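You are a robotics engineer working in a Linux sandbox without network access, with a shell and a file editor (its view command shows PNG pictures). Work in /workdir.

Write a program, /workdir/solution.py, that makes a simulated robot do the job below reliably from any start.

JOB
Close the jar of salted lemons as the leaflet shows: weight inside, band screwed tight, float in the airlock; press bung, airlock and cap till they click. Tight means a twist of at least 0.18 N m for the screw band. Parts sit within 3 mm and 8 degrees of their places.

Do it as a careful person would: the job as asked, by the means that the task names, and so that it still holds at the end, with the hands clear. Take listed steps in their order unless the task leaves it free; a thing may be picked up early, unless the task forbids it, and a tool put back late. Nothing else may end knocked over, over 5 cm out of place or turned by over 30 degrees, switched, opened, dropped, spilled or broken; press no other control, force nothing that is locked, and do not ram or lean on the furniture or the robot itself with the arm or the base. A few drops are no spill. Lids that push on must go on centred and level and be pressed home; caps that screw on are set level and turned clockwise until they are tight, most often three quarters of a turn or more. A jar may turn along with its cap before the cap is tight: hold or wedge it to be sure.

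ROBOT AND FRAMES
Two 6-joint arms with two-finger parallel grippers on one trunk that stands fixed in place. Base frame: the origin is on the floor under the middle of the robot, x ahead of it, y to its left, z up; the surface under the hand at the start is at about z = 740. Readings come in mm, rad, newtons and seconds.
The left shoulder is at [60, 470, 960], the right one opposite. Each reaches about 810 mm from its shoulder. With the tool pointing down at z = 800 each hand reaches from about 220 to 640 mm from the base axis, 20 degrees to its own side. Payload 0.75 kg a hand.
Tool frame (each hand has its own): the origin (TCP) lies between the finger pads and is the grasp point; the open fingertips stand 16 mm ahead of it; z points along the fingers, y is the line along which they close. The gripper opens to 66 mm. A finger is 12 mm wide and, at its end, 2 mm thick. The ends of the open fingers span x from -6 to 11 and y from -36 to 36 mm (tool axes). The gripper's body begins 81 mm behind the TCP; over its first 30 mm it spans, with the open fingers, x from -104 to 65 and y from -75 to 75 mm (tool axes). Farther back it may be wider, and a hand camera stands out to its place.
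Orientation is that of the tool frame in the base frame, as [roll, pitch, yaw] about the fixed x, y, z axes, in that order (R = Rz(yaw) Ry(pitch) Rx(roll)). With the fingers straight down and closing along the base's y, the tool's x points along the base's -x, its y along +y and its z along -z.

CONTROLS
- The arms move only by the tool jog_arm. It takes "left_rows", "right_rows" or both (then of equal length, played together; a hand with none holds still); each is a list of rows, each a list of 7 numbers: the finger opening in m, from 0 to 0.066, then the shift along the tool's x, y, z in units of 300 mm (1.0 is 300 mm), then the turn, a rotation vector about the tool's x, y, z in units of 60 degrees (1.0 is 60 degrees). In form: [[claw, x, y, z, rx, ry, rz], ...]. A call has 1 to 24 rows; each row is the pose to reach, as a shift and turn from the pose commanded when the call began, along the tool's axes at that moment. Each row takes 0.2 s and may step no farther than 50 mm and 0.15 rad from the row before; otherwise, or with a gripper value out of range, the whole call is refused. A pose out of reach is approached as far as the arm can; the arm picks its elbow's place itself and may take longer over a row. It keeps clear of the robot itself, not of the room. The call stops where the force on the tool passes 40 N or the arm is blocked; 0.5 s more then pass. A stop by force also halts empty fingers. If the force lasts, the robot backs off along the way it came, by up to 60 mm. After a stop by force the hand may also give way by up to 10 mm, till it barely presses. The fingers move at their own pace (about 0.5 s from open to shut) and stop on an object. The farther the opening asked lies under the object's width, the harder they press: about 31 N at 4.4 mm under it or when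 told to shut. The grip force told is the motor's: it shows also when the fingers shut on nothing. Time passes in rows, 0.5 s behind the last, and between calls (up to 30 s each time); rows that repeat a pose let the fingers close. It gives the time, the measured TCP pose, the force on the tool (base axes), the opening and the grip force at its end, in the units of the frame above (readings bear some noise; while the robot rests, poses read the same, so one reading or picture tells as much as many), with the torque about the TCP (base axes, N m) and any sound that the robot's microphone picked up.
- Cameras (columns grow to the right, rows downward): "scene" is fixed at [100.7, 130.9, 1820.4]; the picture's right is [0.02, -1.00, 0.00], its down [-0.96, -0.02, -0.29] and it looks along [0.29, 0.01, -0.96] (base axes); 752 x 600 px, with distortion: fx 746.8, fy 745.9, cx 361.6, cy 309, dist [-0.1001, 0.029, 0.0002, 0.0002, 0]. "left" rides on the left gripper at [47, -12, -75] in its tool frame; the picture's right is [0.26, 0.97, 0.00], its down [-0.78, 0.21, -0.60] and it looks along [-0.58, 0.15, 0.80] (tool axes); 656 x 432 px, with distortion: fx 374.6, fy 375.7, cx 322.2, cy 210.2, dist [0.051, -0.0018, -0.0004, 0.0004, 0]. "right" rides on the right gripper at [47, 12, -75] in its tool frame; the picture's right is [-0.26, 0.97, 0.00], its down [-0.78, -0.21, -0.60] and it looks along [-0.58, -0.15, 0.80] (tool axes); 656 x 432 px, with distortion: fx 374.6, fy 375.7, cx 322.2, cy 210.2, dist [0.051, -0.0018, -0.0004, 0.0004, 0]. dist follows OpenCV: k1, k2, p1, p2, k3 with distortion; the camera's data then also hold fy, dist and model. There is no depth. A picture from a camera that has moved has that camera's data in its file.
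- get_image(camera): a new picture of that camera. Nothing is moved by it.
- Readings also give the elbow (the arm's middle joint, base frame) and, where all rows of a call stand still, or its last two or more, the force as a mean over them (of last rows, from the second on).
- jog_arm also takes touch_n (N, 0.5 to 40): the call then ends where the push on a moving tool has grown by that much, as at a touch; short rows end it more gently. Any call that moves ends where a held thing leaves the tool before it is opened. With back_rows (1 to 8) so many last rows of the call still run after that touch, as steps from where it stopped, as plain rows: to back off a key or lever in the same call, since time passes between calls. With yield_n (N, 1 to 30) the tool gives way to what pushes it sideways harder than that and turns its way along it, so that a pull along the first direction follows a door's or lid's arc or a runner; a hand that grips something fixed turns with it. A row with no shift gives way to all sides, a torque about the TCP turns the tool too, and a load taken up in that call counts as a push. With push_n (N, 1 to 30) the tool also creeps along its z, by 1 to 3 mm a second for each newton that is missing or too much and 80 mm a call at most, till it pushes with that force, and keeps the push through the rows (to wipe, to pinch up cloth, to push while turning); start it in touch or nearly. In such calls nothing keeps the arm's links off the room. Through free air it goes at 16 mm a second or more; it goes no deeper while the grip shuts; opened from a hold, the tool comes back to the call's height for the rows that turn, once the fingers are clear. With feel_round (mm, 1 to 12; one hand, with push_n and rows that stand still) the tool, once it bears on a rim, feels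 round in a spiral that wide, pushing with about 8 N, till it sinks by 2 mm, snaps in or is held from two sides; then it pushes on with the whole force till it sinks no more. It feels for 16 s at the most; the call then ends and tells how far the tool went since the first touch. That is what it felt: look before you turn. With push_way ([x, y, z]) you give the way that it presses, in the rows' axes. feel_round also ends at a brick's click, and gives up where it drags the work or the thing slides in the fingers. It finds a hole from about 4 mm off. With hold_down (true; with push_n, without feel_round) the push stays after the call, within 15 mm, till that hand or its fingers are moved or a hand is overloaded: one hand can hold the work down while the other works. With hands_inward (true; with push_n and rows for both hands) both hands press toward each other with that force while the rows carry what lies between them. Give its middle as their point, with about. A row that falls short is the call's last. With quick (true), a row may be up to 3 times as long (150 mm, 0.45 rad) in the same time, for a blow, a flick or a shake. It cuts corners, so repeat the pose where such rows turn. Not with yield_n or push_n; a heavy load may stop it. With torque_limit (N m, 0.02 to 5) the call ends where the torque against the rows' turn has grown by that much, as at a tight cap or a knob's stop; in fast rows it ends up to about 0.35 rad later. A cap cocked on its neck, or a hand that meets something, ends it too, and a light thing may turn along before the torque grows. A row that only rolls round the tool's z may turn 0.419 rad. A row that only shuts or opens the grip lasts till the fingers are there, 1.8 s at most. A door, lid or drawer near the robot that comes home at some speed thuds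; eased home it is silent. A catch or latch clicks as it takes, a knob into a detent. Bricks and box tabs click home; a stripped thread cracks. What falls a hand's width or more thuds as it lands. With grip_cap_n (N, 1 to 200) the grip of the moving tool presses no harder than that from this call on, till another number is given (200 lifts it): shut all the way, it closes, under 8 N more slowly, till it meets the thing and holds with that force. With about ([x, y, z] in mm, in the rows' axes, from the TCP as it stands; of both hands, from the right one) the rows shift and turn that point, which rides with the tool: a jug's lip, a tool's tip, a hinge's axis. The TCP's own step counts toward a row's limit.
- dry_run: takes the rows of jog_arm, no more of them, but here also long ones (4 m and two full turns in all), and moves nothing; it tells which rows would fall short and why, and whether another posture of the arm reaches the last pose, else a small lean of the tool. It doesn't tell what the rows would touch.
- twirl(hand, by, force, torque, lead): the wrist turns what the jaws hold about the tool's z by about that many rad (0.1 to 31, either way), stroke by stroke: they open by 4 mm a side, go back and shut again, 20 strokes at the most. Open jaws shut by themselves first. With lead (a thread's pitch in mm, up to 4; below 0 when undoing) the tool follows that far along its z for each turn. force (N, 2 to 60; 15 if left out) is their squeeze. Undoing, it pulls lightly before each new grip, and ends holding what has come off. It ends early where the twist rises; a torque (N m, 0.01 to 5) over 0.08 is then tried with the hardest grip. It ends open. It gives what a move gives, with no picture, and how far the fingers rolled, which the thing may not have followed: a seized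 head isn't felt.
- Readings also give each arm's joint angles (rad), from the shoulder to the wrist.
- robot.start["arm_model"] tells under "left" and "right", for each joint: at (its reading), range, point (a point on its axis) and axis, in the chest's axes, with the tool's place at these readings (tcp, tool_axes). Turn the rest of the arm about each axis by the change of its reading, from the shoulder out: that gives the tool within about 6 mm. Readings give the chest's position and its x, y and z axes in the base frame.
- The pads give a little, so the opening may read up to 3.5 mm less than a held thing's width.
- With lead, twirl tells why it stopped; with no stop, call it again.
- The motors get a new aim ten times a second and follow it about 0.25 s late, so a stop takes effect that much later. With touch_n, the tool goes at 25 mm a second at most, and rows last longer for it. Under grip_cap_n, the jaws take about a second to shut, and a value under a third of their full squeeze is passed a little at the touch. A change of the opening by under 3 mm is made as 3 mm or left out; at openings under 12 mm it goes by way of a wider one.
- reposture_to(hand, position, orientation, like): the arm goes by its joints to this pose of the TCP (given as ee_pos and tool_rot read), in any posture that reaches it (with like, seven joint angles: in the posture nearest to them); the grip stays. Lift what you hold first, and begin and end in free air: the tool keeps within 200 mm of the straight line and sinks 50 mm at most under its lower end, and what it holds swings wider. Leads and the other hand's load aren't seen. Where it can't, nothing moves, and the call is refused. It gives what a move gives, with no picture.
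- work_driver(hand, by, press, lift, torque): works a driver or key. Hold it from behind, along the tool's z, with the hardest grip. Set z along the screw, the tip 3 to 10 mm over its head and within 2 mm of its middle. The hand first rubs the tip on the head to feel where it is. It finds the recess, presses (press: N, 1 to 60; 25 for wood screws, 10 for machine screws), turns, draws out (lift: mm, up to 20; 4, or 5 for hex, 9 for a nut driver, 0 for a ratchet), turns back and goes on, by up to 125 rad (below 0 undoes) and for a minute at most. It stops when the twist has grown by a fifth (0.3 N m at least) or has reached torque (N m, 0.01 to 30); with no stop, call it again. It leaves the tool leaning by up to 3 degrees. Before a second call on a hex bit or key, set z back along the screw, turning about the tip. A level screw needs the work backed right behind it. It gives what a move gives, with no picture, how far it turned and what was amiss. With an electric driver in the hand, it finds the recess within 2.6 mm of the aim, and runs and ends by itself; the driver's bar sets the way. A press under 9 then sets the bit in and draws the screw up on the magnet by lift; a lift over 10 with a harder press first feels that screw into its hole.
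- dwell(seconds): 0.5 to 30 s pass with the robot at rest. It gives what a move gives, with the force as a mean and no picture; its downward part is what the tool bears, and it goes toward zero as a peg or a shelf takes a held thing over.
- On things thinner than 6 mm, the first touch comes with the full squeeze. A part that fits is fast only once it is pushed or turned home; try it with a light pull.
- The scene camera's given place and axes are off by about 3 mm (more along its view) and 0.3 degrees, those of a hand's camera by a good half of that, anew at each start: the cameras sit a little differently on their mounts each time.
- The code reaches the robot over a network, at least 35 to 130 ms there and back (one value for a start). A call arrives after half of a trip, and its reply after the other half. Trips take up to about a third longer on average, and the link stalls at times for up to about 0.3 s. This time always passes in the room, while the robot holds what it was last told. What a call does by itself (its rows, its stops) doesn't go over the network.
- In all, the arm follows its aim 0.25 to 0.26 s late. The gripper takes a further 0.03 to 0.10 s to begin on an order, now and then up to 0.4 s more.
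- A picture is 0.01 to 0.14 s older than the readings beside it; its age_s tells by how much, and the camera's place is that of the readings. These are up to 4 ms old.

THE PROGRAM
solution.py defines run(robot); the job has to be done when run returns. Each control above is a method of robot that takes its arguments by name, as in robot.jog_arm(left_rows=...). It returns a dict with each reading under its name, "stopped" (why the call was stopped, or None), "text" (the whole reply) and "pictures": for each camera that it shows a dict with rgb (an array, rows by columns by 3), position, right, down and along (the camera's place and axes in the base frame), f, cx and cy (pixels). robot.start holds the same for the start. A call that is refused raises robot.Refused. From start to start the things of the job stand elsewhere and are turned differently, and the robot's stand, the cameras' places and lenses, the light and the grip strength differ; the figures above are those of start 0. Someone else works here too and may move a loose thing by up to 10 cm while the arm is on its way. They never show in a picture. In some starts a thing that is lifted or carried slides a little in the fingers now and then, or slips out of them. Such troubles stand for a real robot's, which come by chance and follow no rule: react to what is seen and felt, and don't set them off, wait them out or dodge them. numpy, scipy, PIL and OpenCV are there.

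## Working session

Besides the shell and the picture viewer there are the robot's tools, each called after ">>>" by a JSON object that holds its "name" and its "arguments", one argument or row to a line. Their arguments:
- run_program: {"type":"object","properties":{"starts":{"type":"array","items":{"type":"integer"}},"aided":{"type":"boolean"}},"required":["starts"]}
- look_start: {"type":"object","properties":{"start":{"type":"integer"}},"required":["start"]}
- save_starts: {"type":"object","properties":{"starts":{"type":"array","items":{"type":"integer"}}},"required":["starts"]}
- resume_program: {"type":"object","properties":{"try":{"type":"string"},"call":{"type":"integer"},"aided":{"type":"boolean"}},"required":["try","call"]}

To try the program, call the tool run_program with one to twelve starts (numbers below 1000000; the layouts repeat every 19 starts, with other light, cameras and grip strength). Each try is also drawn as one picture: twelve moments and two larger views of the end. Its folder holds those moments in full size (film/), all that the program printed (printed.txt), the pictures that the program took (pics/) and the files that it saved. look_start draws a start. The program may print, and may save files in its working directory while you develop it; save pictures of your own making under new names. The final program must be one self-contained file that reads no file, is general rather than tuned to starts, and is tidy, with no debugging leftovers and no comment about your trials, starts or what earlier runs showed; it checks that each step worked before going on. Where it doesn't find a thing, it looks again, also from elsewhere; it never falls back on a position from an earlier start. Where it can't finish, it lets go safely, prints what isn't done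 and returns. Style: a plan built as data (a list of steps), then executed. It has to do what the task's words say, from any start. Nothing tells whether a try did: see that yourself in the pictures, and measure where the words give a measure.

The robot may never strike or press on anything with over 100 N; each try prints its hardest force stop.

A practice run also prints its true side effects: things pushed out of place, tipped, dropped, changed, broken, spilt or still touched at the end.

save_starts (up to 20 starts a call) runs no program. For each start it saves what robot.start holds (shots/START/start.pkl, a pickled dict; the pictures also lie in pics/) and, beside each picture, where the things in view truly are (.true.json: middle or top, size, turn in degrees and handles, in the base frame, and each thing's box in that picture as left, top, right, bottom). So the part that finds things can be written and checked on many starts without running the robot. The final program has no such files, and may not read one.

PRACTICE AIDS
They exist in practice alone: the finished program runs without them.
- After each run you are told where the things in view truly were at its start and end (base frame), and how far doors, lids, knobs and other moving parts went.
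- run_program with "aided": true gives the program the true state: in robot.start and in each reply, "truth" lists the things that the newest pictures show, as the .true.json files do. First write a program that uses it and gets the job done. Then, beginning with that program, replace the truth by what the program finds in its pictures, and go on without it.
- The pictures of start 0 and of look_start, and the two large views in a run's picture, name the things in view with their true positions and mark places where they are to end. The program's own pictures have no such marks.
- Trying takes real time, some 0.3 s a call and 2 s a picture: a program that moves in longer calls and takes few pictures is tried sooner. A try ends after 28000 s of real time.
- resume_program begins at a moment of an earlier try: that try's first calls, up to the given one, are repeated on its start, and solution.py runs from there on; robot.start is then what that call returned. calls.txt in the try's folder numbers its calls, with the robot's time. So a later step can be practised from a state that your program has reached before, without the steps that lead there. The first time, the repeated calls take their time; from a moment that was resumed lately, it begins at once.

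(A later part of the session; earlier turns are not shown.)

```bash
cd /workdir/dev/src && cat 60_room.py 70_motion.py 75_grasp.py
```

```text
# ---------------------------------------------------------------- what is in the way

# The levels at which the outline has the colour, the turns tried (degrees), the least distance from
# the robot, the margin to add, and how far the front leans back over the whole height.
Furnishing = namedtuple("Furnishing", "colour levels length width height turns nearest margin slant")
FURNISHINGS = [Furnishing("warm", (0,), 420, 193, 267, range(-30, 31, 2), 480, 2, 130),  # leaflet
               Furnishing("wood", (28,), 124, 56, 28, range(-90, 90, 3), 250, 1, 0),  # drainer
               Furnishing("wood", (12, 60, 120), 48, 48, 182, (0,), 450, 10, 0)]  # salt mill
CELL = 3.0
GRID = np.dstack(np.meshgrid(np.arange(150, 900, CELL), np.arange(-600, 600, CELL), indexing="ij"))


def level_map(world, views, colour, height, blocks=()):
    """The mean of a colour on a level plane, over the views in which no block hides the cell."""
    cells = np.dstack([GRID, np.full(GRID.shape[:2], TABLE + height)])
    total = count = 0
    for view in views:
        picture, camera = view.picture, world.camera(view)[0]
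        points = carry(inverse(camera), cells)
        pixels = picture.project(points)
        shown = picture.sample(picture.uncovered, pixels / 4, cv2.BORDER_CONSTANT) * (points[..., 2] > 20)
        for planes in blocks:
            shown *= passes(camera[:3, 3], cells - camera[:3, 3], planes)
        total, count = total + shown * picture.sample(picture.colour(colour), pixels), count + shown
    return (total / np.maximum(count, 1.5)).astype(np.float32)


def block(place, width, length, height, margin=0.0, slant=0.0):
    """A block that stands on the table, as a convex solid."""
    normals = unit(np.array([(-1, 0, slant / height), (1, 0, 0), (0, 1, 0), (0, -1, 0), UP])) @ place[:3, :3].T
    points = np.array([(-width, 0, 0), (width, 0, 0), (0, length, 0), (0, -length, 0), (0, 0, 2 * height)]) / 2
    return np.c_[normals, (normals * carry(place, points)).sum(1) + margin]


def find_block(world, views, thing, blocks):
    """The block that a furnishing takes up, or None if it doesn't show."""
    tint = np.min([level_map(world, views, thing.colour, level, blocks) for level in thing.levels], axis=0)
    span = int(np.hypot(thing.length, thing.width) / 2 / CELL) + 6
    around = np.dstack(np.mgrid[-span:span + 1, -span:span + 1]) * CELL
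    most, place = 0.3, None
    for angle in np.radians(thing.turns):
        outside = (np.abs(around @ turn_z(angle)[:2, :2]) - [thing.width / 2, thing.length / 2]).max(2)
        rim = -outside * np.exp(-(outside / 7) ** 2)
        kernel = sum(sign * part / part.sum() for sign, part in ((1, ramp(rim)), (-1, ramp(-rim)), (0.3, outside < 0)))
        score = cv2.filter2D(tint, -1, kernel, borderType=cv2.BORDER_REPLICATE) * (GRID[..., 0] > thing.nearest)
        if score.max() > most:
            most, place = score.max(), frame(turn_z(angle), [*GRID.reshape(-1, 2)[score.argmax()], TABLE])
    if place is None:
        return None
    return block(place, thing.width, thing.length, thing.height, thing.margin, thing.slant)


class Room:
    """The table top and the furnishings on and beside it."""

    def __init__(self):
        self.blocks = [block(frame(origin=[0, 0, TABLE]), 360, 1400, 95)]  # the robot's own plate
        self.inland = np.zeros(GRID.shape[:2])  # distance from the table's edge

    def map_out(self, world, views):
        table = level_map(world, views, "table", 0)
        on_top = cv2.morphologyEx((table > 0.3).astype(np.uint8), cv2.MORPH_CLOSE, np.ones((33, 33), np.uint8))
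        self.inland = cv2.distanceTransform(np.pad(on_top, 1), cv2.DIST_L2, 3)[1:-1, 1:-1] * CELL
        middle = (np.abs(GRID[:, 0, 0] - 420) < 80)
        off_top = (np.median(on_top[middle], axis=0) < 0.5) & (GRID[0, :, 1] < -200)
        edge = GRID[0, off_top, 1].max(initial=-600)
        for thing in FURNISHINGS:
            planes = find_block(world, views, thing, self.blocks)
            if planes is not None:
                self.blocks.append(planes)
        self.blocks.append(block(frame(origin=[650, edge - 250, TABLE]), 400, 400, 255))  # the plant's table

    def distance(self, points, parts):
        """Distance of each point from the furnishings and from the parts, given as (shape, pose)."""
        distances = [(points @ planes[:, :3].T - planes[:, 3]).max(-1) for planes in self.blocks]
        for shape, pose in parts:
            along = (points - pose[:3]) @ pose[3:]
            off_axis = np.linalg.norm(points - pose[:3] - along[..., None] * pose[3:], axis=-1)
            for radius, low, high in shape.bulk:
                gaps = np.array([off_axis - radius, np.abs(along + (shape.height - low - high) / 2) - (high - low) / 2])
                distances.append(np.linalg.norm(np.maximum(gaps, 0), axis=0) + np.minimum(gaps.max(0), 0))
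        return np.min([np.full(len(points), 1000.0), *distances], axis=0)


# ---------------------------------------------------------------- moving

def hand_spheres(opening):
    """Rows (x, y, z, radius) that stand for a hand in its tool frame, the fingertips first."""
    rows = [(x, side * (opening / 2 + y), 16 - back, 0.5 + 0.1 * back)
            for back in (0, 7, 15, 25, 38, 52, 66) for side in (1, -1)
            for x in (8 + 0.19 * back, -2 - 0.34 * back) for y in (0.05 * back, 1.9 + 0.4 * back)]
    rows += [(x, y, -88, 18) for x in (-14, 14) for y in (-64, -32, 0, 32, 64)]
    rows += [(x, y, z, 20) for x, z in ((-92, -104), (-66, -104), (-92, -128), (53, -82)) for y in (-12, 12)]
    rows += [(0, 0, z, 42) for z in (-125, -160, -200)]
    return np.array(rows)


def clearance(room, parts, hand, q, world, opening, load=None):
    """The least gap between an arm, with the (shape, pose in the tool frame) that it holds, and all else."""
    tool, _, joints = chain(hand, q + world.offsets(hand))
    spheres = hand_spheres(opening)
    if load is not None:
        shape, pose = load
        a = np.arange(10) * np.pi / 5
        rims = [np.c_[r * np.cos(a), r * np.sin(a), z - shape.height / 2 + 0 * a]
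                for r, *ends in shape.bulk for z in ends]
        rims = carry(shape.facing(pose), np.vstack(rims))
        spheres = np.vstack([spheres, np.c_[rims, np.ones(len(rims))]])
    points = carry(world.base(hand), np.vstack([carry(tool, spheres[:, :3]), np.linspace(joints[2], joints[3], 6)]))
    radii = np.r_[spheres[:, 3], [42] * 6]
    over_table = (points[:, 2] - TABLE - radii) * np.where(radii < 3, 10, 1)
    return min((room.distance(points, parts) - radii).min(), over_table.min())


def strain(q):
    """How awkward a posture is; infinite if it's out of range."""
    margin = np.minimum(q - JOINT_LOW, JOINT_HIGH - q)
    if margin.min() < 0.1 or q[2] < 0.5:
        return np.inf
    return ((ramp(1 - margin / 0.45) ** 2).sum() + 3 * ramp((1 - q[2]) / 0.5) ** 2
            + 4 * ramp(1 - abs(q[4]) / 0.45) ** 2 + 0.15 * q[3] ** 2 + 0.05 * q[5] ** 2)


def clicks_in(reply):
    """The push fits that were heard to snap in, less those heard to pop out again."""
    heard = reply.get("text", "").partition("heard:")[2].partition("\n")[0]
    return heard.count("snap") + heard.count("click") - heard.count("pop")


class Arm:
    """Moves an arm to true poses, allowing for the sag and the friction of its joints."""

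    def __init__(self, robot, world, hand):
        self.robot, self.world, self.hand = robot, world, hand
        self.opening, self.clicks = OPEN, 0
        self.read(robot.start)
        self.aim = self.q

    def read(self, reply):
        self.q = read_joints(reply, self.hand)
        self.width = reply[self.hand + "_gripper_width"]
        self.reply = reply
        self.clicks += clicks_in(reply)
        if reply.get("stopped"):
            self.aim = self.q

    @property
    def tool(self):
        return self.world.tool(self.hand, self.q)

    def nearest(self, tool, q):
        """The posture for a tool pose that follows on from q, or None if that's out of range."""
        options = [q + wrap(option - q) for option in self.world.postures(self.hand, tool)]
        best = min(options, key=lambda option: np.abs(option - q).sum(), default=None)
        return best if options and (best > JOINT_LOW + 0.02).all() and (best < JOINT_HIGH - 0.02).all() else None

    def aims(self, path, push=0.0):
        """The joint commands that lead the arm through these postures."""
        before, aims = self.q, []
        mean, half = joint_lag(self.hand, before, push)
        drag = np.clip(self.aim - before - mean, -1.5 * half, 1.5 * half)
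        for q in path:
            mean, half = joint_lag(self.hand, q, push)
            drag = np.where(q - before > 0.0006, np.maximum(drag, 0.85 * half), drag)
            drag = np.where(q - before < -0.0006, np.minimum(drag, -0.85 * half), drag)
            aims.append(q + mean + drag)
            before = q
        return aims

    def play(self, aims, **options):
        """Sends joint commands as rows, with more rows in between where they lie far apart."""
        steps, last = [], self.aim
        for aim in aims:
            change = inverse(chain(self.hand, last)[0]) @ chain(self.hand, aim)[0]
            count = 1 + int(max(np.linalg.norm(change[:3, 3]) / 40, np.linalg.norm(turn_vector(change[:3, :3])) / 0.13))
            steps += list(np.linspace(last, aim, count + 1)[1:])
            last = aim
        for first in range(0, len(steps), 24):
            origin, rows = inverse(chain(self.hand, self.aim)[0]), []
            for self.aim in steps[first:first + 24]:
                change = origin @ chain(self.hand, self.aim)[0]
                rows.append([self.opening / 1000, *(change[:3, 3] / 300), *(turn_vector(change[:3, :3]) * 3 / np.pi)])
            self.read(self.robot.jog_arm(**{self.hand + "_rows": np.array(rows).tolist()}, **options))
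            if self.reply["stopped"]:
                break
            if "out of reach" in self.reply["text"]:
                self.aim = self.q + joint_lag(self.hand, self.q)[0]
                raise Setback("the arm falls short")
        return self.reply

    def path(self, goal, pace):
        """Postures along the straight way to a tool pose, at most pace mm apart."""
        start, q, path = self.tool, self.q, []
        shift, rotation = goal[:3, 3] - start[:3, 3], turn_vector(goal[:3, :3] @ start[:3, :3].T)
        count = 1 + int(max(np.linalg.norm(shift) / pace, np.linalg.norm(rotation) / 0.1))
        for share in np.linspace(0, 1, count + 1)[1:]:
            q = self.nearest(swing(share * rotation, start[:3, 3], share * shift) @ start, q)
            if q is None:
                raise Setback("the arm doesn't reach there")
            path.append(q)
        return path

    def miss(self, goal):
        return carry(self.tool, FINGERTIP) - carry(goal, FINGERTIP)

    def move(self, goal, pace=8.0):
        """Goes straight to a tool pose. Returns by how much it stays off."""
        aims = self.aims(self.path(goal, pace))
        if self.play(aims + aims[-1:])["stopped"]:
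            raise Setback(self.reply["stopped"])
        return self.miss(goal)

    def home_in(self, goal, tolerance):
        """Corrects until the fingertips are within the tolerance, mostly by the joints with little friction."""
        miss = self.move(goal)
        for _ in range(8):
            if np.hypot(*miss[:2]) > 3.5 or abs(miss[2]) > 2.5:
                miss = self.move(goal)
            elif np.hypot(*miss[:2]) > tolerance:
                j = jacobian(self.hand, self.q) * [1, 0, 0, 1, 1, 0]
                j = (j[:3] + np.cross(j[3:].T, self.tool[:3, :3] @ FINGERTIP).T)[:2]
                self.play(self.aims([self.q - j.T @ np.linalg.solve(j @ j.T + 40 ** 2 * np.eye(2), miss[:2])]) * 2)
                miss = self.miss(goal)

    def lower(self, goal):
        """Goes down to a tool pose, and asks for more if it stays short. Returns by how much it still does."""
        short = self.move(goal, 4)[2]
        if short > 1.5:
            self.move(raised(goal, -min(short, 3)), 4)
        return self.miss(goal)[2]

    def rise(self, height):
        """Goes straight up by this much, or by as much of it as is within reach."""
        for share in np.linspace(1, 0, 7):
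            goal = raised(self.tool, share * height)
            q = self.nearest(goal, self.q)
            if q is not None and q[2] > ELBOW_BEND + 0.1:
                self.move(goal)
                return

    def swing_to(self, q, splits=3):
        """Goes to a posture by the joints, in shorter legs if the robot refuses the whole way."""
        aim = self.aims([q])[0]
        tool = chain(self.hand, aim)[0]
        try:
            reply = self.robot.reposture_to(
                hand=self.hand, position=tool[:3, 3].tolist(), like=np.insert(aim, 2, 0).tolist(),
                orientation=Rotation.from_matrix(tool[:3, :3]).as_euler("xyz").tolist())
        except self.robot.Refused as refusal:
            if not splits:
                raise Setback(f"the arm finds no way ({refusal})") from refusal
            for stop in ((self.q + q) / 2, q):
                self.swing_to(stop, splits - 1)
            return
        self.aim = aim
        self.read(reply)
        if reply["stopped"]:
            raise Setback(reply["stopped"])

    def grip(self, opening, **options):
        if opening != self.opening:
            self.opening = opening
            self.play([self.aim] * 3, **options)

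    def give(self, q, force, point):
        """The extra joint commands that make a point of the hand push with this force."""
        lever = point - self.world.tool(self.hand, q)[:3, 3]
        return jacobian(self.hand, q).T @ np.r_[force, np.cross(lever, force)] / 1000 / STIFFNESS

    def press(self, goal, force, point):
        """Pushes a point straight down, with a force that would be left if the tool reached the goal.

        Each joint is also given its friction, or the freest would move alone and push sideways.
        """
        q = self.nearest(goal, self.q)
        mean, half = joint_lag(self.hand, q)
        down = np.linalg.solve(jacobian(self.hand, q), np.r_[-UP, 0, 0, 0])
        aim = q + mean + 0.85 * half * np.clip(down / 0.0003, -1, 1) + self.give(q, -force * UP, point)
        return self.play([*np.linspace(self.aim, aim, 5)[1:], aim])


# ---------------------------------------------------------------- choosing a grasp

PINCH = np.array([3.0, 0.0, 12.0])  # the point of the tool frame that lies on a held part's axis
BLOCKED = 10.0  # the cost of a stance in which the arm would touch something

# A part is this wide between the fingers, whose tips stay above the floor (a height over its foot).
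# The leans are angles between the fingers and its axis, in degrees. At the best lean the camera has
# a good view of the part and its seat. Some grips can't seat the part.
Grip = namedtuple("Grip", "width floor leans best force seats", defaults=[None, 200, True])
FROM_ABOVE = tuple(range(-48, 49, 8))
FROM_THE_SIDE = (-60, -70, -80, -90)
FROM_ANYWHERE = (60, 75, 90, 105, 120, 128, 136, -60, -75, -90, -105, -120, -128, -136)

Stance = namedtuple("Stance", "cost hand grip lean heading q opening")


def in_fingers(shape, grip, lean):
    """The pose, in the tool frame, of a part that is held with this grip and lean."""
    axis = tool_axes(0, lean)[2]
    return np.r_[PINCH + axis * (shape.height / 2 - grip.floor - 6 - 3 * abs(np.sin(lean))), axis]


def holding(held, pose, heading):
    """The tool frame, turned to a heading about the part's axis, that brings a held part to a pose."""
    def own(part, side):
        side = unit(side - part[3:] * (part[3:] @ side))
        return frame(np.c_[np.cross(side, part[3:]), side, part[3:]], part[:3])

    across = np.array([0.0, 1.0, 0.0])
    place = own(pose, np.cross(UP, pose[3:]) if abs(pose[5]) < 0.9 else across)
    return place @ frame(turn_z(heading)) @ inverse(own(held, across))


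def grasp(shape, pose, stance):
    return holding(in_fingers(shape, stance.grip, stance.lean), pose, stance.heading)


def best_stance(world, room, parts, hand, grip, held, pose, rise):
    """The best way for a hand to have a held part in a pose and rise by that much, or None."""
    options, lean = [], np.arctan2(-held[3], -held[5])
    for heading in np.arange(36) * np.pi / 18:
        tool = holding(held, pose, heading)
        if tool[2, 2] < 0.1:
            for pair in zip(world.postures(hand, tool), world.postures(hand, raised(tool, rise))):
                if np.abs(pair[1] - pair[0]).max() < 0.6:
                    options += [(max(map(strain, pair)) + extra, heading, pair, min(grip.width + spare, OPEN))
                                for spare, extra in ((16, 0.0), (9, 1.0))]
    best = None
    for cost, heading, pair, opening in sorted(options, key=lambda option: option[0]):
        if cost >= (best.cost if best else BLOCKED):
            break
        gap = min(clearance(room, parts, hand, q, world, opening) for q in pair)
        cost += 3 * max(0, 1 - gap / 12) ** 2 + BLOCKED * (gap < 0)
        if best is None or cost < best.cost:
            best = Stance(cost, hand, grip, lean, heading, pair[0], opening)
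    return best


def effort(stance):
    """A stance's cost, and more the farther it is from the best lean."""
    return stance.cost + (0 if stance.grip.best is None else ((np.degrees(stance.lean) - stance.grip.best) / 30) ** 2)


def best_transfer(takes, puts):
    """Of two lists of stances, the best pair with the same hold on the part: (cost, take, put)."""
    pairs = [(effort(take) + put.cost, take, put) for take in takes for put in puts if take[1:4] == put[1:4]]
    return min(pairs, key=lambda pair: pair[0], default=(np.inf, None, None))
```

```bash
cd /workdir/dev/src && cat 80_work.py 83_hands.py
```

```text
# ---------------------------------------------------------------- looking and moving about

# Tool poses for the left hand, mirrored for the right: x, y, z, heading and lean.
PARK = (270, 440, 1040, -0.3, 0.0)
LOOKOUTS = [(350, 330, 980, 0.0, -0.1), (320, 120, 980, 0.0, -0.1), (300, 200, 970, -0.9, 0.1),
            (500, 260, 990, -1.8, 0.0)]

Load = namedtuple("Load", "shape pose arm stance uses", defaults=[0])  # the pose is in the tool frame


class Workplace:
    """The robot at the table: what it knows, how it looks and how it gets about."""

    def __init__(self, robot):
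        self.robot = robot
        self.world = World(robot.start)
        self.arms = {hand: Arm(robot, self.world, hand) for hand in SIDE}
        self.room = Room()
        self.load = None
        self.clicks = 0  # heard while the arms rest

    def view(self, camera, data):
        if camera == "scene":
            return View(camera, None, Picture(data))
        arm = self.arms[camera]
        return View(camera, arm.q, Picture(data, self.world.mount(camera), arm.width))

    def look(self, camera):
        reply = self.robot.get_image(camera=camera)
        self.clicks += clicks_in(reply)
        return self.view(camera, reply["pictures"][camera])

    def carried(self, arm):
        """The shape that an arm carries and its pose in the tool frame, or None."""
        return self.load[:2] if self.load and self.load.arm is arm else None

    def others(self, view, shape):
        """What may hide a part in a view."""
        others = self.world.in_view(view, shape)
        if self.carried(self.arms.get(view.camera)):
            others.append((self.load.shape, carry_pose(inverse(view.picture.mount), self.load.pose)))
        return others

    def in_sight(self, view, shape):
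        """The share of a part's outline that should show in a view."""
        pose = self.world.predict(view, shape)[0]
        return view.picture.outline(shape, pose, self.others(view, shape))[4] if pose[2] > 40 else 0.0

    def measure(self, view, shape, doubts):
        """Measures a part within one of these doubts of where it's believed to be. Returns the sighting."""
        if self.in_sight(view, shape) < 0.2:
            return None
        pose, covariance = self.world.predict(view, shape)
        sighting = view.picture.recognise(shape, [(pose, 2 * covariance + doubt) for doubt in doubts],
                                          self.others(view, shape))
        if sighting:
            self.world.add(view, shape, sighting)
        return sighting

    def inspect(self, arm, shapes, slack=1.0):
        """Measures parts from where a hand is. Returns the view and the parts that it shows."""
        view, seen = self.look(arm.hand), []
        self.world.unsettle([arm.hand], np.repeat([0.001, 0.0, 0.3, 0.0], [6, 3, 3, 6]))
        for shape in shapes:
            if self.measure(view, shape, [spread(0.5 if seen else slack, 0.02)]):
                seen.append(shape)
                self.world.solve((6, 3))
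        self.world.learn()
        return view, seen

    def lookout(self, hand, place, rise=0):
        x, y, z, heading, lean = place
        tool = frame(tool_axes(heading * SIDE[hand], lean), [x, y * SIDE[hand], z + rise])
        return min(self.world.postures(hand, tool), key=lambda q: abs(q[3]))

    def survey(self):
        """Finds the parts and the furnishings, and calibrates the arms."""
        for hand, arm in self.arms.items():
            arm.swing_to(self.lookout(hand, PARK))
        views = [self.look("scene")]
        for hand, arm in self.arms.items():
            for place in LOOKOUTS:
                arm.swing_to(self.lookout(hand, place))
                views.append(self.look(hand))
            arm.swing_to(self.lookout(hand, PARK))
        self.take_stock(views)

    def take_stock(self, views):
        world = self.world
        calibrate(world, views)
        for shape in SHAPES:
            if shape not in world.placed:
                agree(world, shape, [search(world, shape, view, shape.rests[:1]) for view in views], 12)
                world.solve()
        world.sightings = []
        for view, shape in product(views, world.placed):
            self.measure(view, shape, [spread(1.5, 0.02)])
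        world.learn()
        self.room.map_out(world, views)

    def search_from(self, arm, q, shape):
        self.take_turn(arm.hand).grip(OPEN)
        self.travel(arm, q)
        return search(self.world, shape, self.look(arm.hand), shape.rests)

    def outlooks(self, spot):
        """Two arms and postures from which a hand's camera has a spot in full view, from different sides."""
        options = []
        for arm, heading, lean in product(self.arms.values(), np.arange(8) * np.pi / 4, (-0.6, -0.3, 0, 0.3, 0.6)):
            axes = tool_axes(heading, lean)
            for q in self.world.postures(arm.hand, frame(axes, spot - axes @ [-30, 0, 110])):
                if strain(q) < 4 and self.gap(arm, q) > 20:
                    options.append((strain(q) + lean ** 2, heading, arm, q))
        options.sort(key=lambda option: option[0])
        others = [option for option in options if np.cos(option[1] - options[0][1]) < 0.5]
        return [option[2:] for option in options[:1] + others[:1]]

    def seek(self, shape):
        """Searches the table for a part from more and more places, and goes close to what looks like it."""
        world = self.world
        arms = sorted(self.arms.values(), key=lambda arm: -SIDE[arm.hand] * world.pose(shape)[1])
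        places = [(arm, self.lookout(arm.hand, place, 25)) for arm, place in product(arms, LOOKOUTS)
                  if not self.carried(arm)]
        for arm in arms:
            self.park(arm)
        found = [search(world, shape, self.look("scene"), shape.rests)]
        while True:
            if agree(world, shape, found, 12, 0.04 if places else 0.01):
                if shape is JAR:
                    break
                spot = world.pose(shape)[:3].copy()
                world.remove(shape)
                if agree(world, shape, [self.search_from(*outlook, shape) for outlook in self.outlooks(spot)], 12):
                    break
                found = [(view, [s for s in sightings if np.linalg.norm(
                    on_the_table(shape, world.camera(view)[0], s.pose)[:3] - spot) > 25]) for view, sightings in found]
            elif places:
                found.append(self.search_from(*places.pop(0), shape))
            else:
                raise Lost(f"the {shape.name} isn't to be seen")
        world.learn()

    def gap(self, arm, q):
        return clearance(self.room, self.world.parts(), arm.hand, q, self.world, arm.width, self.carried(arm))

    def above(self, arm, q, height):
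        """A posture this much higher, drawn towards the shoulder if need be."""
        tool = self.world.tool(arm.hand, q)
        for inward in (0.0, 0.1, 0.2, 0.3):
            shift = height * UP + inward * (shoulder(arm.hand) - tool[:3, 3]) * [1, 1, 0]
            higher = arm.nearest(frame(origin=shift) @ tool, q)
            if higher is not None and strain(higher) < np.inf and np.abs(higher - q).max() < 1.5:
                return higher
        return q

    def travel(self, arm, goal):
        """Goes to a posture by the shortest of some clear ways. They lead above all parts, in case one was moved."""
        top = max([TABLE + JAR.height] + [pose[2] + shape.height / 2 for shape, pose in self.world.parts()])

        def lifted(q, extra):
            height = extra + max(0, top + 45 - self.world.tool(arm.hand, q)[2, 3])
            return [self.above(arm, q, height)] if height > 10 else []

        def worst(a, b):
            """The least gap on a leg; at its own ends the way needn't be any clearer than they are."""
            stops = np.linspace(a, b, 4 + int(np.abs(b - a) @ [30, 30, 25, 12, 12, 8]))
            return min(self.gap(arm, q) + sum(excuse * ramp(1 - np.linalg.norm(q - end) / 0.3) for end, excuse in ends)
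                       for q in stops)

        if goal is None:
            raise Setback("the arm doesn't reach there")
        if self.gap(arm, arm.q) < 25:
            arm.move(self.world.tool(arm.hand, max((self.above(arm, arm.q, height) for height in range(0, 100, 20)),
                                                   key=lambda q: min(self.gap(arm, q), 25))))
        ends, best = [(q, max(0, 25 - self.gap(arm, q))) for q in (arm.q, goal)], (-np.inf,)
        for first, second in sorted(product((0, 50, 100, 160), repeat=2), key=sum):
            way = lifted(arm.q, first) + lifted(goal, second) + [goal]
            least = min(worst(a, b) for a, b in zip([arm.q] + way, way))
            if least > best[0]:
                best = least, way
            if least > 20:
                break
        for q in best[1]:
            arm.swing_to(q)
        return best[0]

    def park(self, arm):
        q = self.lookout(arm.hand, PARK)
        if np.abs(q - arm.q).max() > 0.1:
            self.travel(arm, q)

    def take_turn(self, hand):
        """Gets the other arm out of the way and gives this one."""
        for arm in self.arms.values():
            if arm.hand != hand:
                self.park(arm)
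        return self.arms[hand]

    def vantages(self, arm, tool, q, shapes, slant):
        """Postures near a tool pose from which the hand's camera sees these parts well, from different sides.

        The view should be about as slanting as given.
        """
        view = self.view(arm.hand, self.robot.start["pictures"][arm.hand])
        spot = self.world.pose(shapes[0])[:3] * [1, 1, 0] + max(self.world.pose(shapes[0])[2], TABLE + 130) * UP
        options, used = [], []
        for shift in product((-80, -40, 0, 40, 80), (-80, -40, 0, 40, 80), (0, 30)):
            for nod, spin in [(0, 0), (0.3, 0), (0.6, 0), (-0.3, 0), (0, 1.3), (0, -1.3), (0, 2.6), (0, -2.6)]:
                pose = frame(origin=shift) @ tool @ frame(turn_y(nod) @ turn_z(spin))
                ray = unit(carry(pose, view.picture.mount[:3, 3]) - spot)
                options.append((np.linalg.norm(shift) / 150 + 2 * abs(nod) + 0.5 * abs(spin)
                                + ((np.arccos(ray[2]) - slant) / 0.4) ** 2, ray, pose))
        for _ in range(3):
            least, best = np.inf, None
            for cost, ray, pose in sorted(options, key=lambda option: option[0]):
                cost += sum(30 * ramp(ray @ other - 0.9) for other in used)
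                near = arm.nearest(pose, q) if cost < least else None
                if near is not None and strain(near) < 6:
                    cost -= np.log(np.mean([self.in_sight(view._replace(q=near), shape) for shape in shapes]) + 0.01)
                    if cost < least and self.gap(arm, near) > 12:
                        least, best = cost, (ray, near)
            if best:
                used.append(best[0])
                yield best[1]


# ---------------------------------------------------------------- taking parts and setting them down

def rough(width, floor, force=200):
    """The grip that takes up a part that has fallen over."""
    return Grip(width, floor, FROM_ANYWHERE, 0, force, seats=False)


GRIPS = {WEIGHT: [Grip(14, 9.5, FROM_ABOVE, -8), rough(40, -4.5)],
         LID: [Grip(25, 8.5, FROM_ABOVE, -8), rough(51.5, -2.0)],
         BAND: [Grip(58.5, 2.0, FROM_ABOVE, -8), rough(58.5, -1.0)],
         BUNG: [Grip(23, 9.5, FROM_ABOVE, 12, force=6), rough(23, 4.0, 6)],
         CUP: [Grip(32, 22.0, FROM_THE_SIDE), Grip(32, 32.0, FROM_THE_SIDE), Grip(8, -2.2, (115, -115), seats=False)],
         FLOAT: [Grip(18, 22.0, FROM_ABOVE, 12), rough(18, 7.0)],
         CAP: [Grip(38.7, 1.0, FROM_ABOVE, 8), rough(38.7, -4.0)]}


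class Hands(Workplace):
    """Handling of loose parts."""

    def stances(self, shape, pose, grips, rise, left_out=(), hands=SIDE):
        parts = self.world.parts(shape, *left_out)
        found = [best_stance(self.world, self.room, parts, hand, grip, in_fingers(shape, grip, np.radians(lean)),
                             pose, rise) for hand, grip in product(hands, grips) for lean in grip.leans]
        return [stance for stance in found if stance]

    def stances_as_held(self, pose, rise, left_out=()):
        """The stance, if there is one, that brings the load to a pose with the hold that it has."""
        _, held, arm, taken, _ = self.load
        stance = best_stance(self.world, self.room, self.world.parts(*left_out), arm.hand, taken.grip, held, pose, rise)
        return [stance] if stance else []

    def confirm(self, arm, shape, company, fixed):
        """Measures a part from close by, or the company that it's fixed to. Forgets its place if it isn't there."""
        world = self.world
        view, seen = self.inspect(arm, company, 2.0)
        if fixed and seen:
            return
        pose = world.pose(shape).copy()
        sighting = self.measure(view, shape, [spread(2, 0.02), spread(5, 0.13)])
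        if not sighting:
            world.refute(shape)
            raise Setback(f"the {shape.name} isn't where it was")
        world.unsettle([shape], [2, 2, 0, 0.1, 0.1, 0] if abs(pose[5]) < 0.9 else [2, 2, 0, 0, 0, 0])
        world.learn()

    def take_hold(self, shape, stance, company=(), fixed=False):
        """Looks at a part from close by and closes the fingers on it. Returns the load that it makes."""
        arm, world = self.take_turn(stance.hand), self.world

        def goal():
            return grasp(shape, world.pose(shape), stance)

        pose = world.pose(shape)
        rise = pose[2] + shape.depth(np.arccos(np.clip(-pose[5], -1, 1))) + 12 - carry(goal(), FINGERTIP)[2]
        arm.grip(stance.opening)
        self.travel(arm, arm.nearest(raised(goal(), rise + 10), stance.q))
        for height in (rise, rise - 4):
            arm.move(raised(goal(), height))
            self.confirm(arm, shape, company, fixed)
        arm.home_in(raised(goal(), rise - 7), 1.2)
        arm.move(raised(goal(), 4))
        if arm.lower(goal()) > 3:
            raise Setback("the fingers are in touch with something")
        pose = carry_pose(inverse(arm.tool), world.pose(shape)) * [1, 0, 1, 1, 0, 1]
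        arm.grip(0.0, grip_cap_n=stance.grip.force)
        load = Load(shape, np.r_[pose[:3], unit(pose[3:])], arm, stance)
        if not self.holds(load):
            raise Setback(f"the fingers didn't get the {shape.name}")
        return load

    @staticmethod
    def holds(load):
        return 0.6 * load.stance.grip.width - 1 < load.arm.width < load.stance.grip.width + 2

    def pick(self, shape, stance, company=()):
        self.load = self.take_hold(shape, stance, company)
        self.world.remove(shape)
        arm = self.load.arm
        arm.rise(35)
        self.measure_load(self.look(arm.hand))

    def measure_load(self, view):
        """Measures how the load sits in the fingers, where it may have slid or swung."""
        shape, pose, arm, stance, _ = self.load
        if not self.holds(self.load):
            raise Setback(f"the {shape.name} has slipped out")
        to_camera = inverse(view.picture.mount)
        shape = shape.squashed(to_camera[:3, 1], min(1.0, (arm.width + 2) / stance.grip.width))
        both = np.kron(np.eye(2), to_camera[:3, :3])
        sighting = view.picture.recognise(shape, [
            (carry_pose(to_camera, pose), both @ np.diag(np.square([shift, 0.7, shift, tilt, 0.03, tilt])) @ both.T)
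            for shift, tilt in ((1.5, 0.08), (4, 0.2))])
        if sighting:
            self.load = self.load._replace(pose=carry_pose(view.picture.mount, sighting.pose))

    def holding_at(self, stance, pose):
        return holding(self.load.pose, pose, stance.heading)

    def let_go(self, load, rise, spare=8.0):
        arm = load.arm
        arm.move(arm.tool)
        arm.grip(min(OPEN, load.stance.grip.width + spare))
        self.load = None
        arm.rise(rise)

    def free_spots(self, shape):
        """Some places on the table with room round them and within easy reach, the best first."""
        cells = GRID[::5, ::5].reshape(-1, 2)
        room = self.room.distance(np.c_[cells, np.full(len(cells), TABLE + 10)], self.world.parts(shape))
        room = np.minimum(room, self.room.inland[::5, ::5].ravel() - 20) - shape.size
        score = np.where(room > 10, np.minimum(room, 45) - 0.1 * np.linalg.norm(cells - [400, 0], axis=1), -np.inf)
        for _ in range(10):
            if score.max() > -np.inf:
                spot = cells[score.argmax()]
                score[np.linalg.norm(cells - spot, axis=1) < 50] = -np.inf
                yield spot

    def set_down(self, onward=lambda pose: 0.0):
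        """Sets the load on the table, where the cost of taking it onward is low, or else so that it falls upright."""
        shape, arm, best = self.load.shape, self.load.arm, (np.inf,)
        for tilt, spot in product([*shape.rests, 0.5, 0.8, 1.1, 1.3], list(self.free_spots(shape))):
            if best[0] < (4 if tilt in shape.rests else 7 + tilt):
                break
            poses = [shape.resting(*spot, tilt, heading)
                     for heading in np.arange(8 if np.sin(tilt) > 0.1 else 1) * np.pi / 4]
            options = [(stance.cost, stance, pose) for pose in poses for stance in self.stances_as_held(pose, 40)]
            cost, stance, pose = min(options, key=lambda option: option[0], default=(np.inf, None, None))
            if cost < min(best[0], BLOCKED):
                cost += min(onward(pose), BLOCKED + tilt) if tilt in shape.rests else 5 + tilt
                best = min(best, (cost, stance, pose, tilt), key=lambda option: option[0])
        if best[0] == np.inf:
            raise Setback(f"there's no room for the {shape.name}")
        _, stance, pose, tilt = best
        self.travel(arm, arm.nearest(raised(self.holding_at(stance, pose), 30), stance.q))
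        self.measure_load(self.look(arm.hand))
        arm.move(raised(self.holding_at(stance, pose), 6))
        arm.move(self.holding_at(stance, pose), 2)
        self.world.place(shape, carry_pose(arm.tool, self.load.pose), [3, 3, 1, 0.05, 0.05, 0.05])
        self.let_go(self.load, 30)
        if tilt not in shape.rests:
            self.world.remove(shape)
```

```bash
cd /workdir/dev/src && cat 85_job.py
```

```text
# ---------------------------------------------------------------- the job

Step = namedtuple("Step", "action shape")
PLAN = [Step("place", WEIGHT), Step("place", LID), Step("place", BAND), Step("screw", BAND),
        Step("place", BUNG), Step("press", BUNG), Step("place", CUP), Step("press", CUP),
        Step("place", FLOAT), Step("place", CAP), Step("press", CAP)]
ATTEMPTS = 12

# Heights of a part's foot over the table: where it can first touch on its way down, where the fingers
# leave it, where it then rests, and where it ends.
Seat = namedtuple("Seat", "onto entry leave rest home")
SEATS = {WEIGHT: Seat(JAR, 134.0, 114.0, 105.3, 105.3),
         LID: Seat(JAR, 134.0, 128.2, 129.0, 129.0),
         BAND: Seat(JAR, 136.5, 128.0, 128.3, 122.4),
         BUNG: Seat(LID, 148.2, 140.2, 140.2, 139.0),
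         CUP: Seat(BUNG, 158.8, 145.0, 145.0, 143.5),
         FLOAT: Seat(CUP, 205.3, 184.5, 170.0, 170.0),
         CAP: Seat(CUP, 205.3, 200.3, 197.5, 196.0)}
SPANS = {BUNG: 12.0, CAP: 20.0}  # between the fingertips that press on top
LOOSE = (WEIGHT, FLOAT)  # these have play in their seats, and drop the last bit
PUSH_FITS = {BUNG: 30, CUP: 26, CAP: 18}  # each with the hardest push that it gets
PLUGS = (BUNG, CUP)  # these are pushed in while they are still held straight
SLEEVES = (BAND,)  # these go over a rim with little to spare
PITCH, THREAD = 5.0, 10.0  # of the band's thread, and about how far it turns
TWIST = 0.27  # N m beyond the arm's friction at which the band counts as tight


class Job(Hands):
    """The steps of the plan. The stack holds the parts on the jar, with the height of each one's foot."""

    def __init__(self, robot):
        super().__init__(robot)
        self.stack = {JAR: 0.0}
        self.done, self.attempts = set(), Counter()
        self.tried = []  # the holds that have been used: part, hand and lean
        self.turned = 0.0
        self.friction = 0.3  # N m that the arm reads while the band turns freely

    def seat(self, shape, height):
        """The pose of a part on its way into its seat, with its foot at this height."""
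        return np.r_[self.world.pose(SEATS[shape].onto)[:2], TABLE + height + shape.height / 2, UP]

    def pin(self, shape, height):
        """Notes that a part sits on the jar."""
        self.stack[shape] = height
        play = 3.0 if shape in LOOSE else 1.0
        self.world.place(shape, self.seat(shape, height), play * np.repeat([0.5, 0.005], 3), SEATS[shape].onto)

    def unpin(self, shape):
        self.stack.pop(shape, None)
        self.done.discard(Step("place", shape))

    def landmarks(self, *left_out):
        """The parts of the stack that can be seen, the plainest first."""
        shapes = (BAND, CUP, LID, JAR, BUNG) if LID in self.stack else (JAR, WEIGHT)
        return [shape for shape in shapes if shape in self.stack and shape not in left_out]

    def jostle(self):
        """Allows for the jar having been pushed a little."""
        self.world.unsettle(list(self.stack), [1.5, 1.5, 0, 0, 0, 0])

    def find_jar(self):
        if any(shape not in self.world.placed for shape in self.stack):
            for shape in self.stack:
                self.world.remove(shape)
            self.seek(JAR)
            for shape, height in list(self.stack.items())[1:]:
                self.pin(shape, height)

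    def check_jar(self, arm, tool, q):
        """Measures the jar from near a tool pose, and forgets its place if it isn't there."""
        for posture in self.vantages(arm, tool, q, self.landmarks()[:2], 0.45):
            self.travel(arm, posture)
            for _ in range(2):
                arm.move(raised(arm.tool, -3))
                if not self.inspect(arm, self.landmarks(), 2.0)[1]:
                    break
            else:
                return
        self.world.remove(JAR)
        raise Setback("the jar isn't where it was")

    # ------------------------------------------------------------ placing

    def fetch(self, shape):
        """Picks up a part, by way of a better place if need be. Returns the stance for seating it."""
        seat = SEATS[shape]
        target, rise = self.seat(shape, seat.leave), seat.entry - seat.leave + 35
        grips = [grip for grip in GRIPS[shape] if grip.seats]
        puts = self.stances(shape, target, grips, rise, self.stack)

        def onward(pose):
            return best_transfer(self.stances(shape, pose, grips, 40), puts)[0]

        def repeats(take):
            return sum((part, hand) == (shape, take.hand) and abs(lean - take.lean) < 0.2
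                       for part, hand, lean in self.tried)

        for _ in range(5):
            if self.load:
                for put in self.stances_as_held(target, rise, self.stack):
                    if put.cost < BLOCKED and put.grip.seats and self.load.uses < 2:
                        self.load = self.load._replace(uses=self.load.uses + 1)
                        return put
                self.set_down(onward)
            if shape not in self.world.placed:
                self.seek(shape)
            pose = self.world.pose(shape)
            beneath = self.landmarks() if pose[2] > TABLE + 80 else []
            takes = [take._replace(cost=take.cost + repeats(take))
                     for take in self.stances(shape, pose, GRIPS[shape], 40, beneath and self.stack)]
            cost, take, _ = best_transfer(takes, puts)
            if not takes:
                self.world.remove(shape)
                raise Setback(f"the {shape.name} is out of reach")
            take = take if cost < BLOCKED else min(takes, key=lambda option: (option.cost > BLOCKED, effort(option)))
            self.tried.append((shape, take.hand, take.lean))
            self.pick(shape, take, beneath)
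        raise Setback(f"no hold on the {shape.name} suits its seat")

    def insert(self, shape, put):
        """Brings the load over its seat and lowers it in, trying again a little aside if it lands on the rim.

        A sleeve is hooked over the near side of the rim first, and then levelled.
        """
        arm, seat = self.load.arm, SEATS[shape]
        inward = unit((shoulder(arm.hand) - self.world.pose(JAR)[:3]) * [1, 1, 0])
        across = np.cross(UP, inward)

        def goal(height, shift=0.0, tilt=0.0):
            pose = self.seat(shape, height)
            return swing(tilt * across, shape.point(pose, 0), shift) @ self.holding_at(put, pose)

        def come_close():
            arm.move(goal(seat.entry + 20))
            arm.move(goal(seat.entry + 8))
            view, seen = self.inspect(arm, self.landmarks())
            self.measure_load(view)
            return seen

        self.take_turn(arm.hand)
        for attempt, offset in enumerate([(0, 0), (0, 0), (1.2, 0), (-0.6, 1), (-0.6, -1), (0, 0)]):
            if not attempt or not come_close():
                self.check_jar(arm, goal(seat.entry + 30), put.q)
                self.travel(arm, arm.nearest(goal(seat.entry + 30), put.q))
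                come_close()
            aside = offset @ np.array([inward, across])
            if shape in SLEEVES:
                hook = 3 / shape.radius
                arm.home_in(goal(seat.entry + 5, aside + 2.2 * inward, hook), 0.7)
                arm.move(goal(seat.entry - 0.5, aside + 2.2 * inward, hook), 3)
                arm.move(goal(seat.entry - 2.5, aside - inward, 0.8 * hook), 1.5)
                arm.lower(goal(seat.entry - 6, aside - 0.5 * inward))
            else:
                arm.home_in(goal(seat.entry + 3, aside), 0.7)
                arm.lower(goal(max(seat.entry - 6, seat.leave), aside))
            self.measure_load(self.look(arm.hand))
            pose = carry_pose(arm.tool, self.load.pose)
            if shape.point(pose, 0)[2] + shape.radius * np.hypot(*pose[3:5]) / 2 < TABLE + seat.entry - 2.5:
                if shape in LOOSE:
                    arm.home_in(goal(seat.leave), 0.8)
                elif seat.leave < seat.entry - 6:
                    arm.lower(goal(seat.leave))
                if arm.miss(goal(seat.leave))[2] < 6:
                    return
            self.jostle()
        arm.move(goal(seat.entry + 20))
        self.set_down()
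        self.world.remove(shape)
        raise Setback(f"the {shape.name} doesn't go in")

    def check_seat(self, arm, shape, low, high):
        """Checks that a part sits centred and level on the jar, with its foot between two heights."""
        world, askew = self.world, None
        self.jostle()
        self.pin(shape, (low + high) / 2)
        arm.grip(OPEN)
        for posture in self.vantages(arm, arm.tool, arm.q, [shape], 0.55 if shape is WEIGHT else 0.7):
            self.travel(arm, posture)
            view = self.inspect(arm, self.landmarks(shape), 2.0)[0]
            sighting = self.measure(view, shape, [spread(2, 0.05), spread(6, 0.15)])
            if not sighting:
                continue
            pose = carry_pose(world.camera(view)[0], sighting.pose)
            height, aside = pose[2] - TABLE - shape.height / 2, np.linalg.norm((pose - world.pose(JAR))[:2])
            play = 2 if shape in LOOSE else 1
            if aside < 3 * play and pose[5] > np.cos(np.radians(8 * play)) and low - 6 < height < high + 2 + play:
                self.pin(shape, np.clip(height, low, high))
                world.add(view, shape, sighting)
                world.learn()
                return height, aside, np.degrees(np.arccos(pose[5]))
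            askew = pose
            self.pin(shape, (low + high) / 2)
        self.unpin(shape)
        if askew is None:
            world.remove(shape)
            raise Setback(f"the {shape.name} isn't on the jar")
        world.place(shape, askew, [1, 1, 1, 0.03, 0.03, 0.03], JAR)
        raise Setback(f"the {shape.name} sits askew")

    def place(self, shape):
        """Puts a part in its seat."""
        seat = SEATS[shape]
        try:
            put = self.fetch(shape)
        except Lost:
            # It may have slipped out of the fingers right over its seat.
            outlooks = self.outlooks(self.seat(shape, seat.rest)[:3])
            if not outlooks:
                raise
            arm, q = outlooks[0]
            self.travel(self.take_turn(arm.hand), q)
        else:
            arm = self.load.arm
            self.insert(shape, put)
            if shape in PLUGS:
                self.push(arm, shape, self.seat(shape, seat.home)[:3], min(PUSH_FITS[shape], put.grip.force + 2))
            self.let_go(self.load, 30)
        self.check_seat(arm, shape, seat.home if shape in PUSH_FITS else seat.rest, seat.rest)

    # ------------------------------------------------------------ pressing

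    def clicked(self, shape):
        """Whether this push fit and those under it have clicked, and none has popped out again."""
        return self.clicks + sum(arm.clicks for arm in self.arms.values()) > list(PUSH_FITS).index(shape)

    def push(self, arm, fit, point, most):
        """Presses down on a point harder and harder until a push fit clicks, or the hand sinks too far."""
        start = arm.tool
        for force in np.arange(2, most + 1, 2):
            sunk = (start - arm.tool)[2, 3]
            if self.clicked(fit) or sunk > 10 or arm.press(raised(start, -sunk), force, point)["stopped"]:
                break

    def stance_on_jar(self, shape, grips):
        stances = self.stances(shape, self.world.pose(shape), grips, 30, self.stack)
        if not stances:
            raise Setback(f"the {shape.name} is out of reach")
        return min(stances, key=effort)

    def press_by_cup(self, fit):
        """Holds the cup by its sides and presses it down, which takes the bung home too. Returns the arm.

        The fingers come and go wide open, to clear the cap.
        """
        stance = self.stance_on_jar(CUP, GRIPS[CUP][:1])._replace(opening=OPEN)
        load = self.take_hold(CUP, stance, self.landmarks(), fixed=True)
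        self.push(load.arm, fit, self.world.pose(CUP)[:3], PUSH_FITS[BUNG])
        self.let_go(load, 45, OPEN)
        return load.arm

    def press_on_top(self, shape):
        """Presses on the top of a part with the fingertips. Returns the arm."""
        stance = self.stance_on_jar(shape, [Grip(SPANS[shape], shape.height, FROM_ABOVE, 0)])
        arm = self.take_turn(stance.hand)
        axes, corner = tool_axes(stance.heading, stance.lean), FINGERTIP + [5 * np.sign(stance.lean), 0, 0]

        def goal(height):
            return frame(axes, shape.point(self.world.pose(shape), shape.height + height) - axes @ corner)

        arm.grip(OPEN)
        self.check_jar(arm, goal(25), stance.q)
        self.travel(arm, arm.nearest(goal(30), stance.q))
        arm.grip(SPANS[shape])
        arm.move(goal(15))
        arm.home_in(goal(4), 1.0)
        arm.move(goal(-1), 2)
        self.push(arm, shape, carry(arm.tool, corner), PUSH_FITS[shape])
        arm.rise(25)
        return arm

    def press(self, fit):
        """Presses until a push fit has clicked. With the cap on, the missing click may be that of a lower fit."""
        top = [shape for shape in PUSH_FITS if shape in self.stack][-1]
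        if top is CUP or (top is CAP and self.attempts[Step("press", fit)] % 2 == 0):
            arm = self.press_by_cup(top)
        else:
            arm = self.press_on_top(top)
        self.check_seat(arm, top, SEATS[top].home, SEATS[top].rest)
        if not self.clicked(fit):
            raise Setback(f"the {fit.name} hasn't clicked")

    # ------------------------------------------------------------ screwing

    def turning_range(self, arm, tool, q, pivot, way):
        """The postures, from q on and 0.1 rad apart, in which a hand can go round the upright through the pivot."""
        parts, path = self.world.parts(*self.stack), [q]
        while True:
            tool = swing(0.1 * way * UP, pivot) @ tool
            pair = [arm.nearest(raised(tool, height), path[-1]) for height in (0, 35)]
            if (any(ahead is None or strain(ahead) > 4 for ahead in pair) or np.abs(pair[0] - path[-1]).max() > 0.3
                    or clearance(self.room, parts, arm.hand, pair[0], self.world, OPEN) < 8 or len(path) > 70):
                return path
            path.append(pair[0])

    def turning_stances(self, shape):
        """The stances from which a hand can best turn a part on the jar clockwise: for a long and a short stroke.

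        The short one lies in the middle of the range, where the elbow hardly moves and can't drag the jar.
        """
        pose, options = self.world.pose(shape), []
        for stance in self.stances(shape, pose, GRIPS[shape], 35, self.stack):
            arm, tool = self.arms[stance.hand], grasp(shape, pose, stance)
            back, ahead = (self.turning_range(arm, tool, stance.q, pose[:3], way) for way in (1, -1))
            options.append((stance.cost + (stance.lean / 0.5) ** 2 + 20 / (len(back + ahead) - 1.9), stance, back))
        if not options:
            raise Setback(f"the {shape.name} is out of reach")
        _, stance, back = min(options, key=lambda option: option[0])
        return [stance._replace(heading=stance.heading + 0.1 * (len(way) - 1), q=way[-1]) for way in (back, back[:3])]

    def twist(self, arm, pivot):
        """Turns clockwise bit by bit, pressing the jar down so that it stays, until the twist rises or the arm ends.

        Returns the angle and the greatest torque that was read.
        """
        start, path, torques = arm.tool, [arm.q], [0.0]
        for angle in 0.1 * np.arange(1, len(self.turning_range(arm, start, arm.q, pivot, -1))):
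            q = arm.nearest(swing(-angle * UP, pivot, -angle * PITCH / 2 / np.pi * UP) @ start, path[-1])
            if q is None:
                break
            path.append(q)
        push, stride = np.clip(10 + 3 * (self.turned - THREAD + 2), 10, 18), 2 if self.turned < THREAD - 1 else 1
        aims = [aim + arm.give(q, -push * UP, pivot) for aim, q in zip(arm.aims(path, push), path)]
        arm.play(aims[:1] * 2)
        for first in range(1, len(aims), stride):
            reply = arm.play(aims[first:first + stride])
            torques.append(reply[arm.hand + "_torque"][2])
            drift = carry(arm.tool @ inverse(start), pivot) - pivot
            if reply["stopped"] or torques[-1] > self.friction + TWIST or np.hypot(*drift[:2]) > 5:
                break
        change = arm.tool[:3, :3] @ start[:3, :3].T
        return (0.3 - np.arctan2(change[1, 0], change[0, 0])) % (2 * np.pi) - 0.3, max(torques)

    def screw(self, shape):
        """Turns the band stroke by stroke until it is down and has twice withstood the twist."""
        seat, (long, short), withstood = SEATS[shape], self.turning_stances(shape), 0
        while withstood < 2:
            if self.turned > 2.5 * THREAD:
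                raise Setback(f"the {shape.name} doesn't get tight")
            load = self.take_hold(shape, short if withstood or self.turned > THREAD - 1 else long, [LID])
            angle, torque = self.twist(load.arm, self.world.pose(shape)[:3])
            if torque > self.friction + TWIST:
                withstood = withstood + 1 if angle < 0.5 else 1
            elif angle > 0.8:
                withstood, self.friction = 0, min(self.friction, torque)
            self.turned += max(angle, 0.2)
            self.jostle()
            self.pin(shape, max(seat.home, self.stack[shape] - angle * PITCH / 2 / np.pi))
            self.let_go(load, 25)
        self.check_seat(load.arm, shape, seat.home, seat.home)

    # ------------------------------------------------------------ working through the plan

    def recover(self):
        """Opens the hands that carry nothing and lifts both clear."""
        if self.load and not self.holds(self.load):
            self.load = None
        for arm in self.arms.values():
            if not self.carried(arm) and arm.opening == 0:
                arm.aim = arm.q + joint_lag(arm.hand, arm.q)[0]
                arm.grip(min(OPEN, arm.width + 12))
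            if arm.tool[2, 3] < TABLE + 260:
                arm.move(self.world.tool(arm.hand, self.above(arm, arm.q, 70)))

    def work(self):
        """Carries out the first step that isn't done, until none is left."""
        self.survey()
        while self.undone():
            step = self.undone()[0]
            self.attempts[step] += 1
            try:
                if self.attempts[step] > 1:
                    self.recover()
                self.find_jar()
                getattr(self, step.action)(step.shape)
                self.done.add(step)
            except (Setback, self.robot.Refused) as setback:
                print(f"{step.action} the {step.shape.name}: {setback}")
                if self.attempts[step] >= ATTEMPTS:
                    raise

    def undone(self):
        return [step for step in PLAN
                if not (self.clicked(step.shape) if step.action == "press" else step in self.done)]

    def withdraw(self):
        """Sets down what is still held and takes the hands clear."""
        for _ in range(ATTEMPTS):
            try:
                self.recover()
                if self.load:
                    self.set_down()
                for arm in self.arms.values():
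                    self.park(arm)
                return
            except (Setback, self.robot.Refused) as setback:
                print(f"withdraw: {setback}")


def run(robot):
    job = Job(robot)
    try:
        job.work()
    except Exception as failure:  # whatever went wrong, the hands have to let go and get clear
        print(f"Giving up: {failure!r}")
    job.withdraw()
    for step in job.undone():
        print(f"Not done: {step.action} the {step.shape.name}")
```

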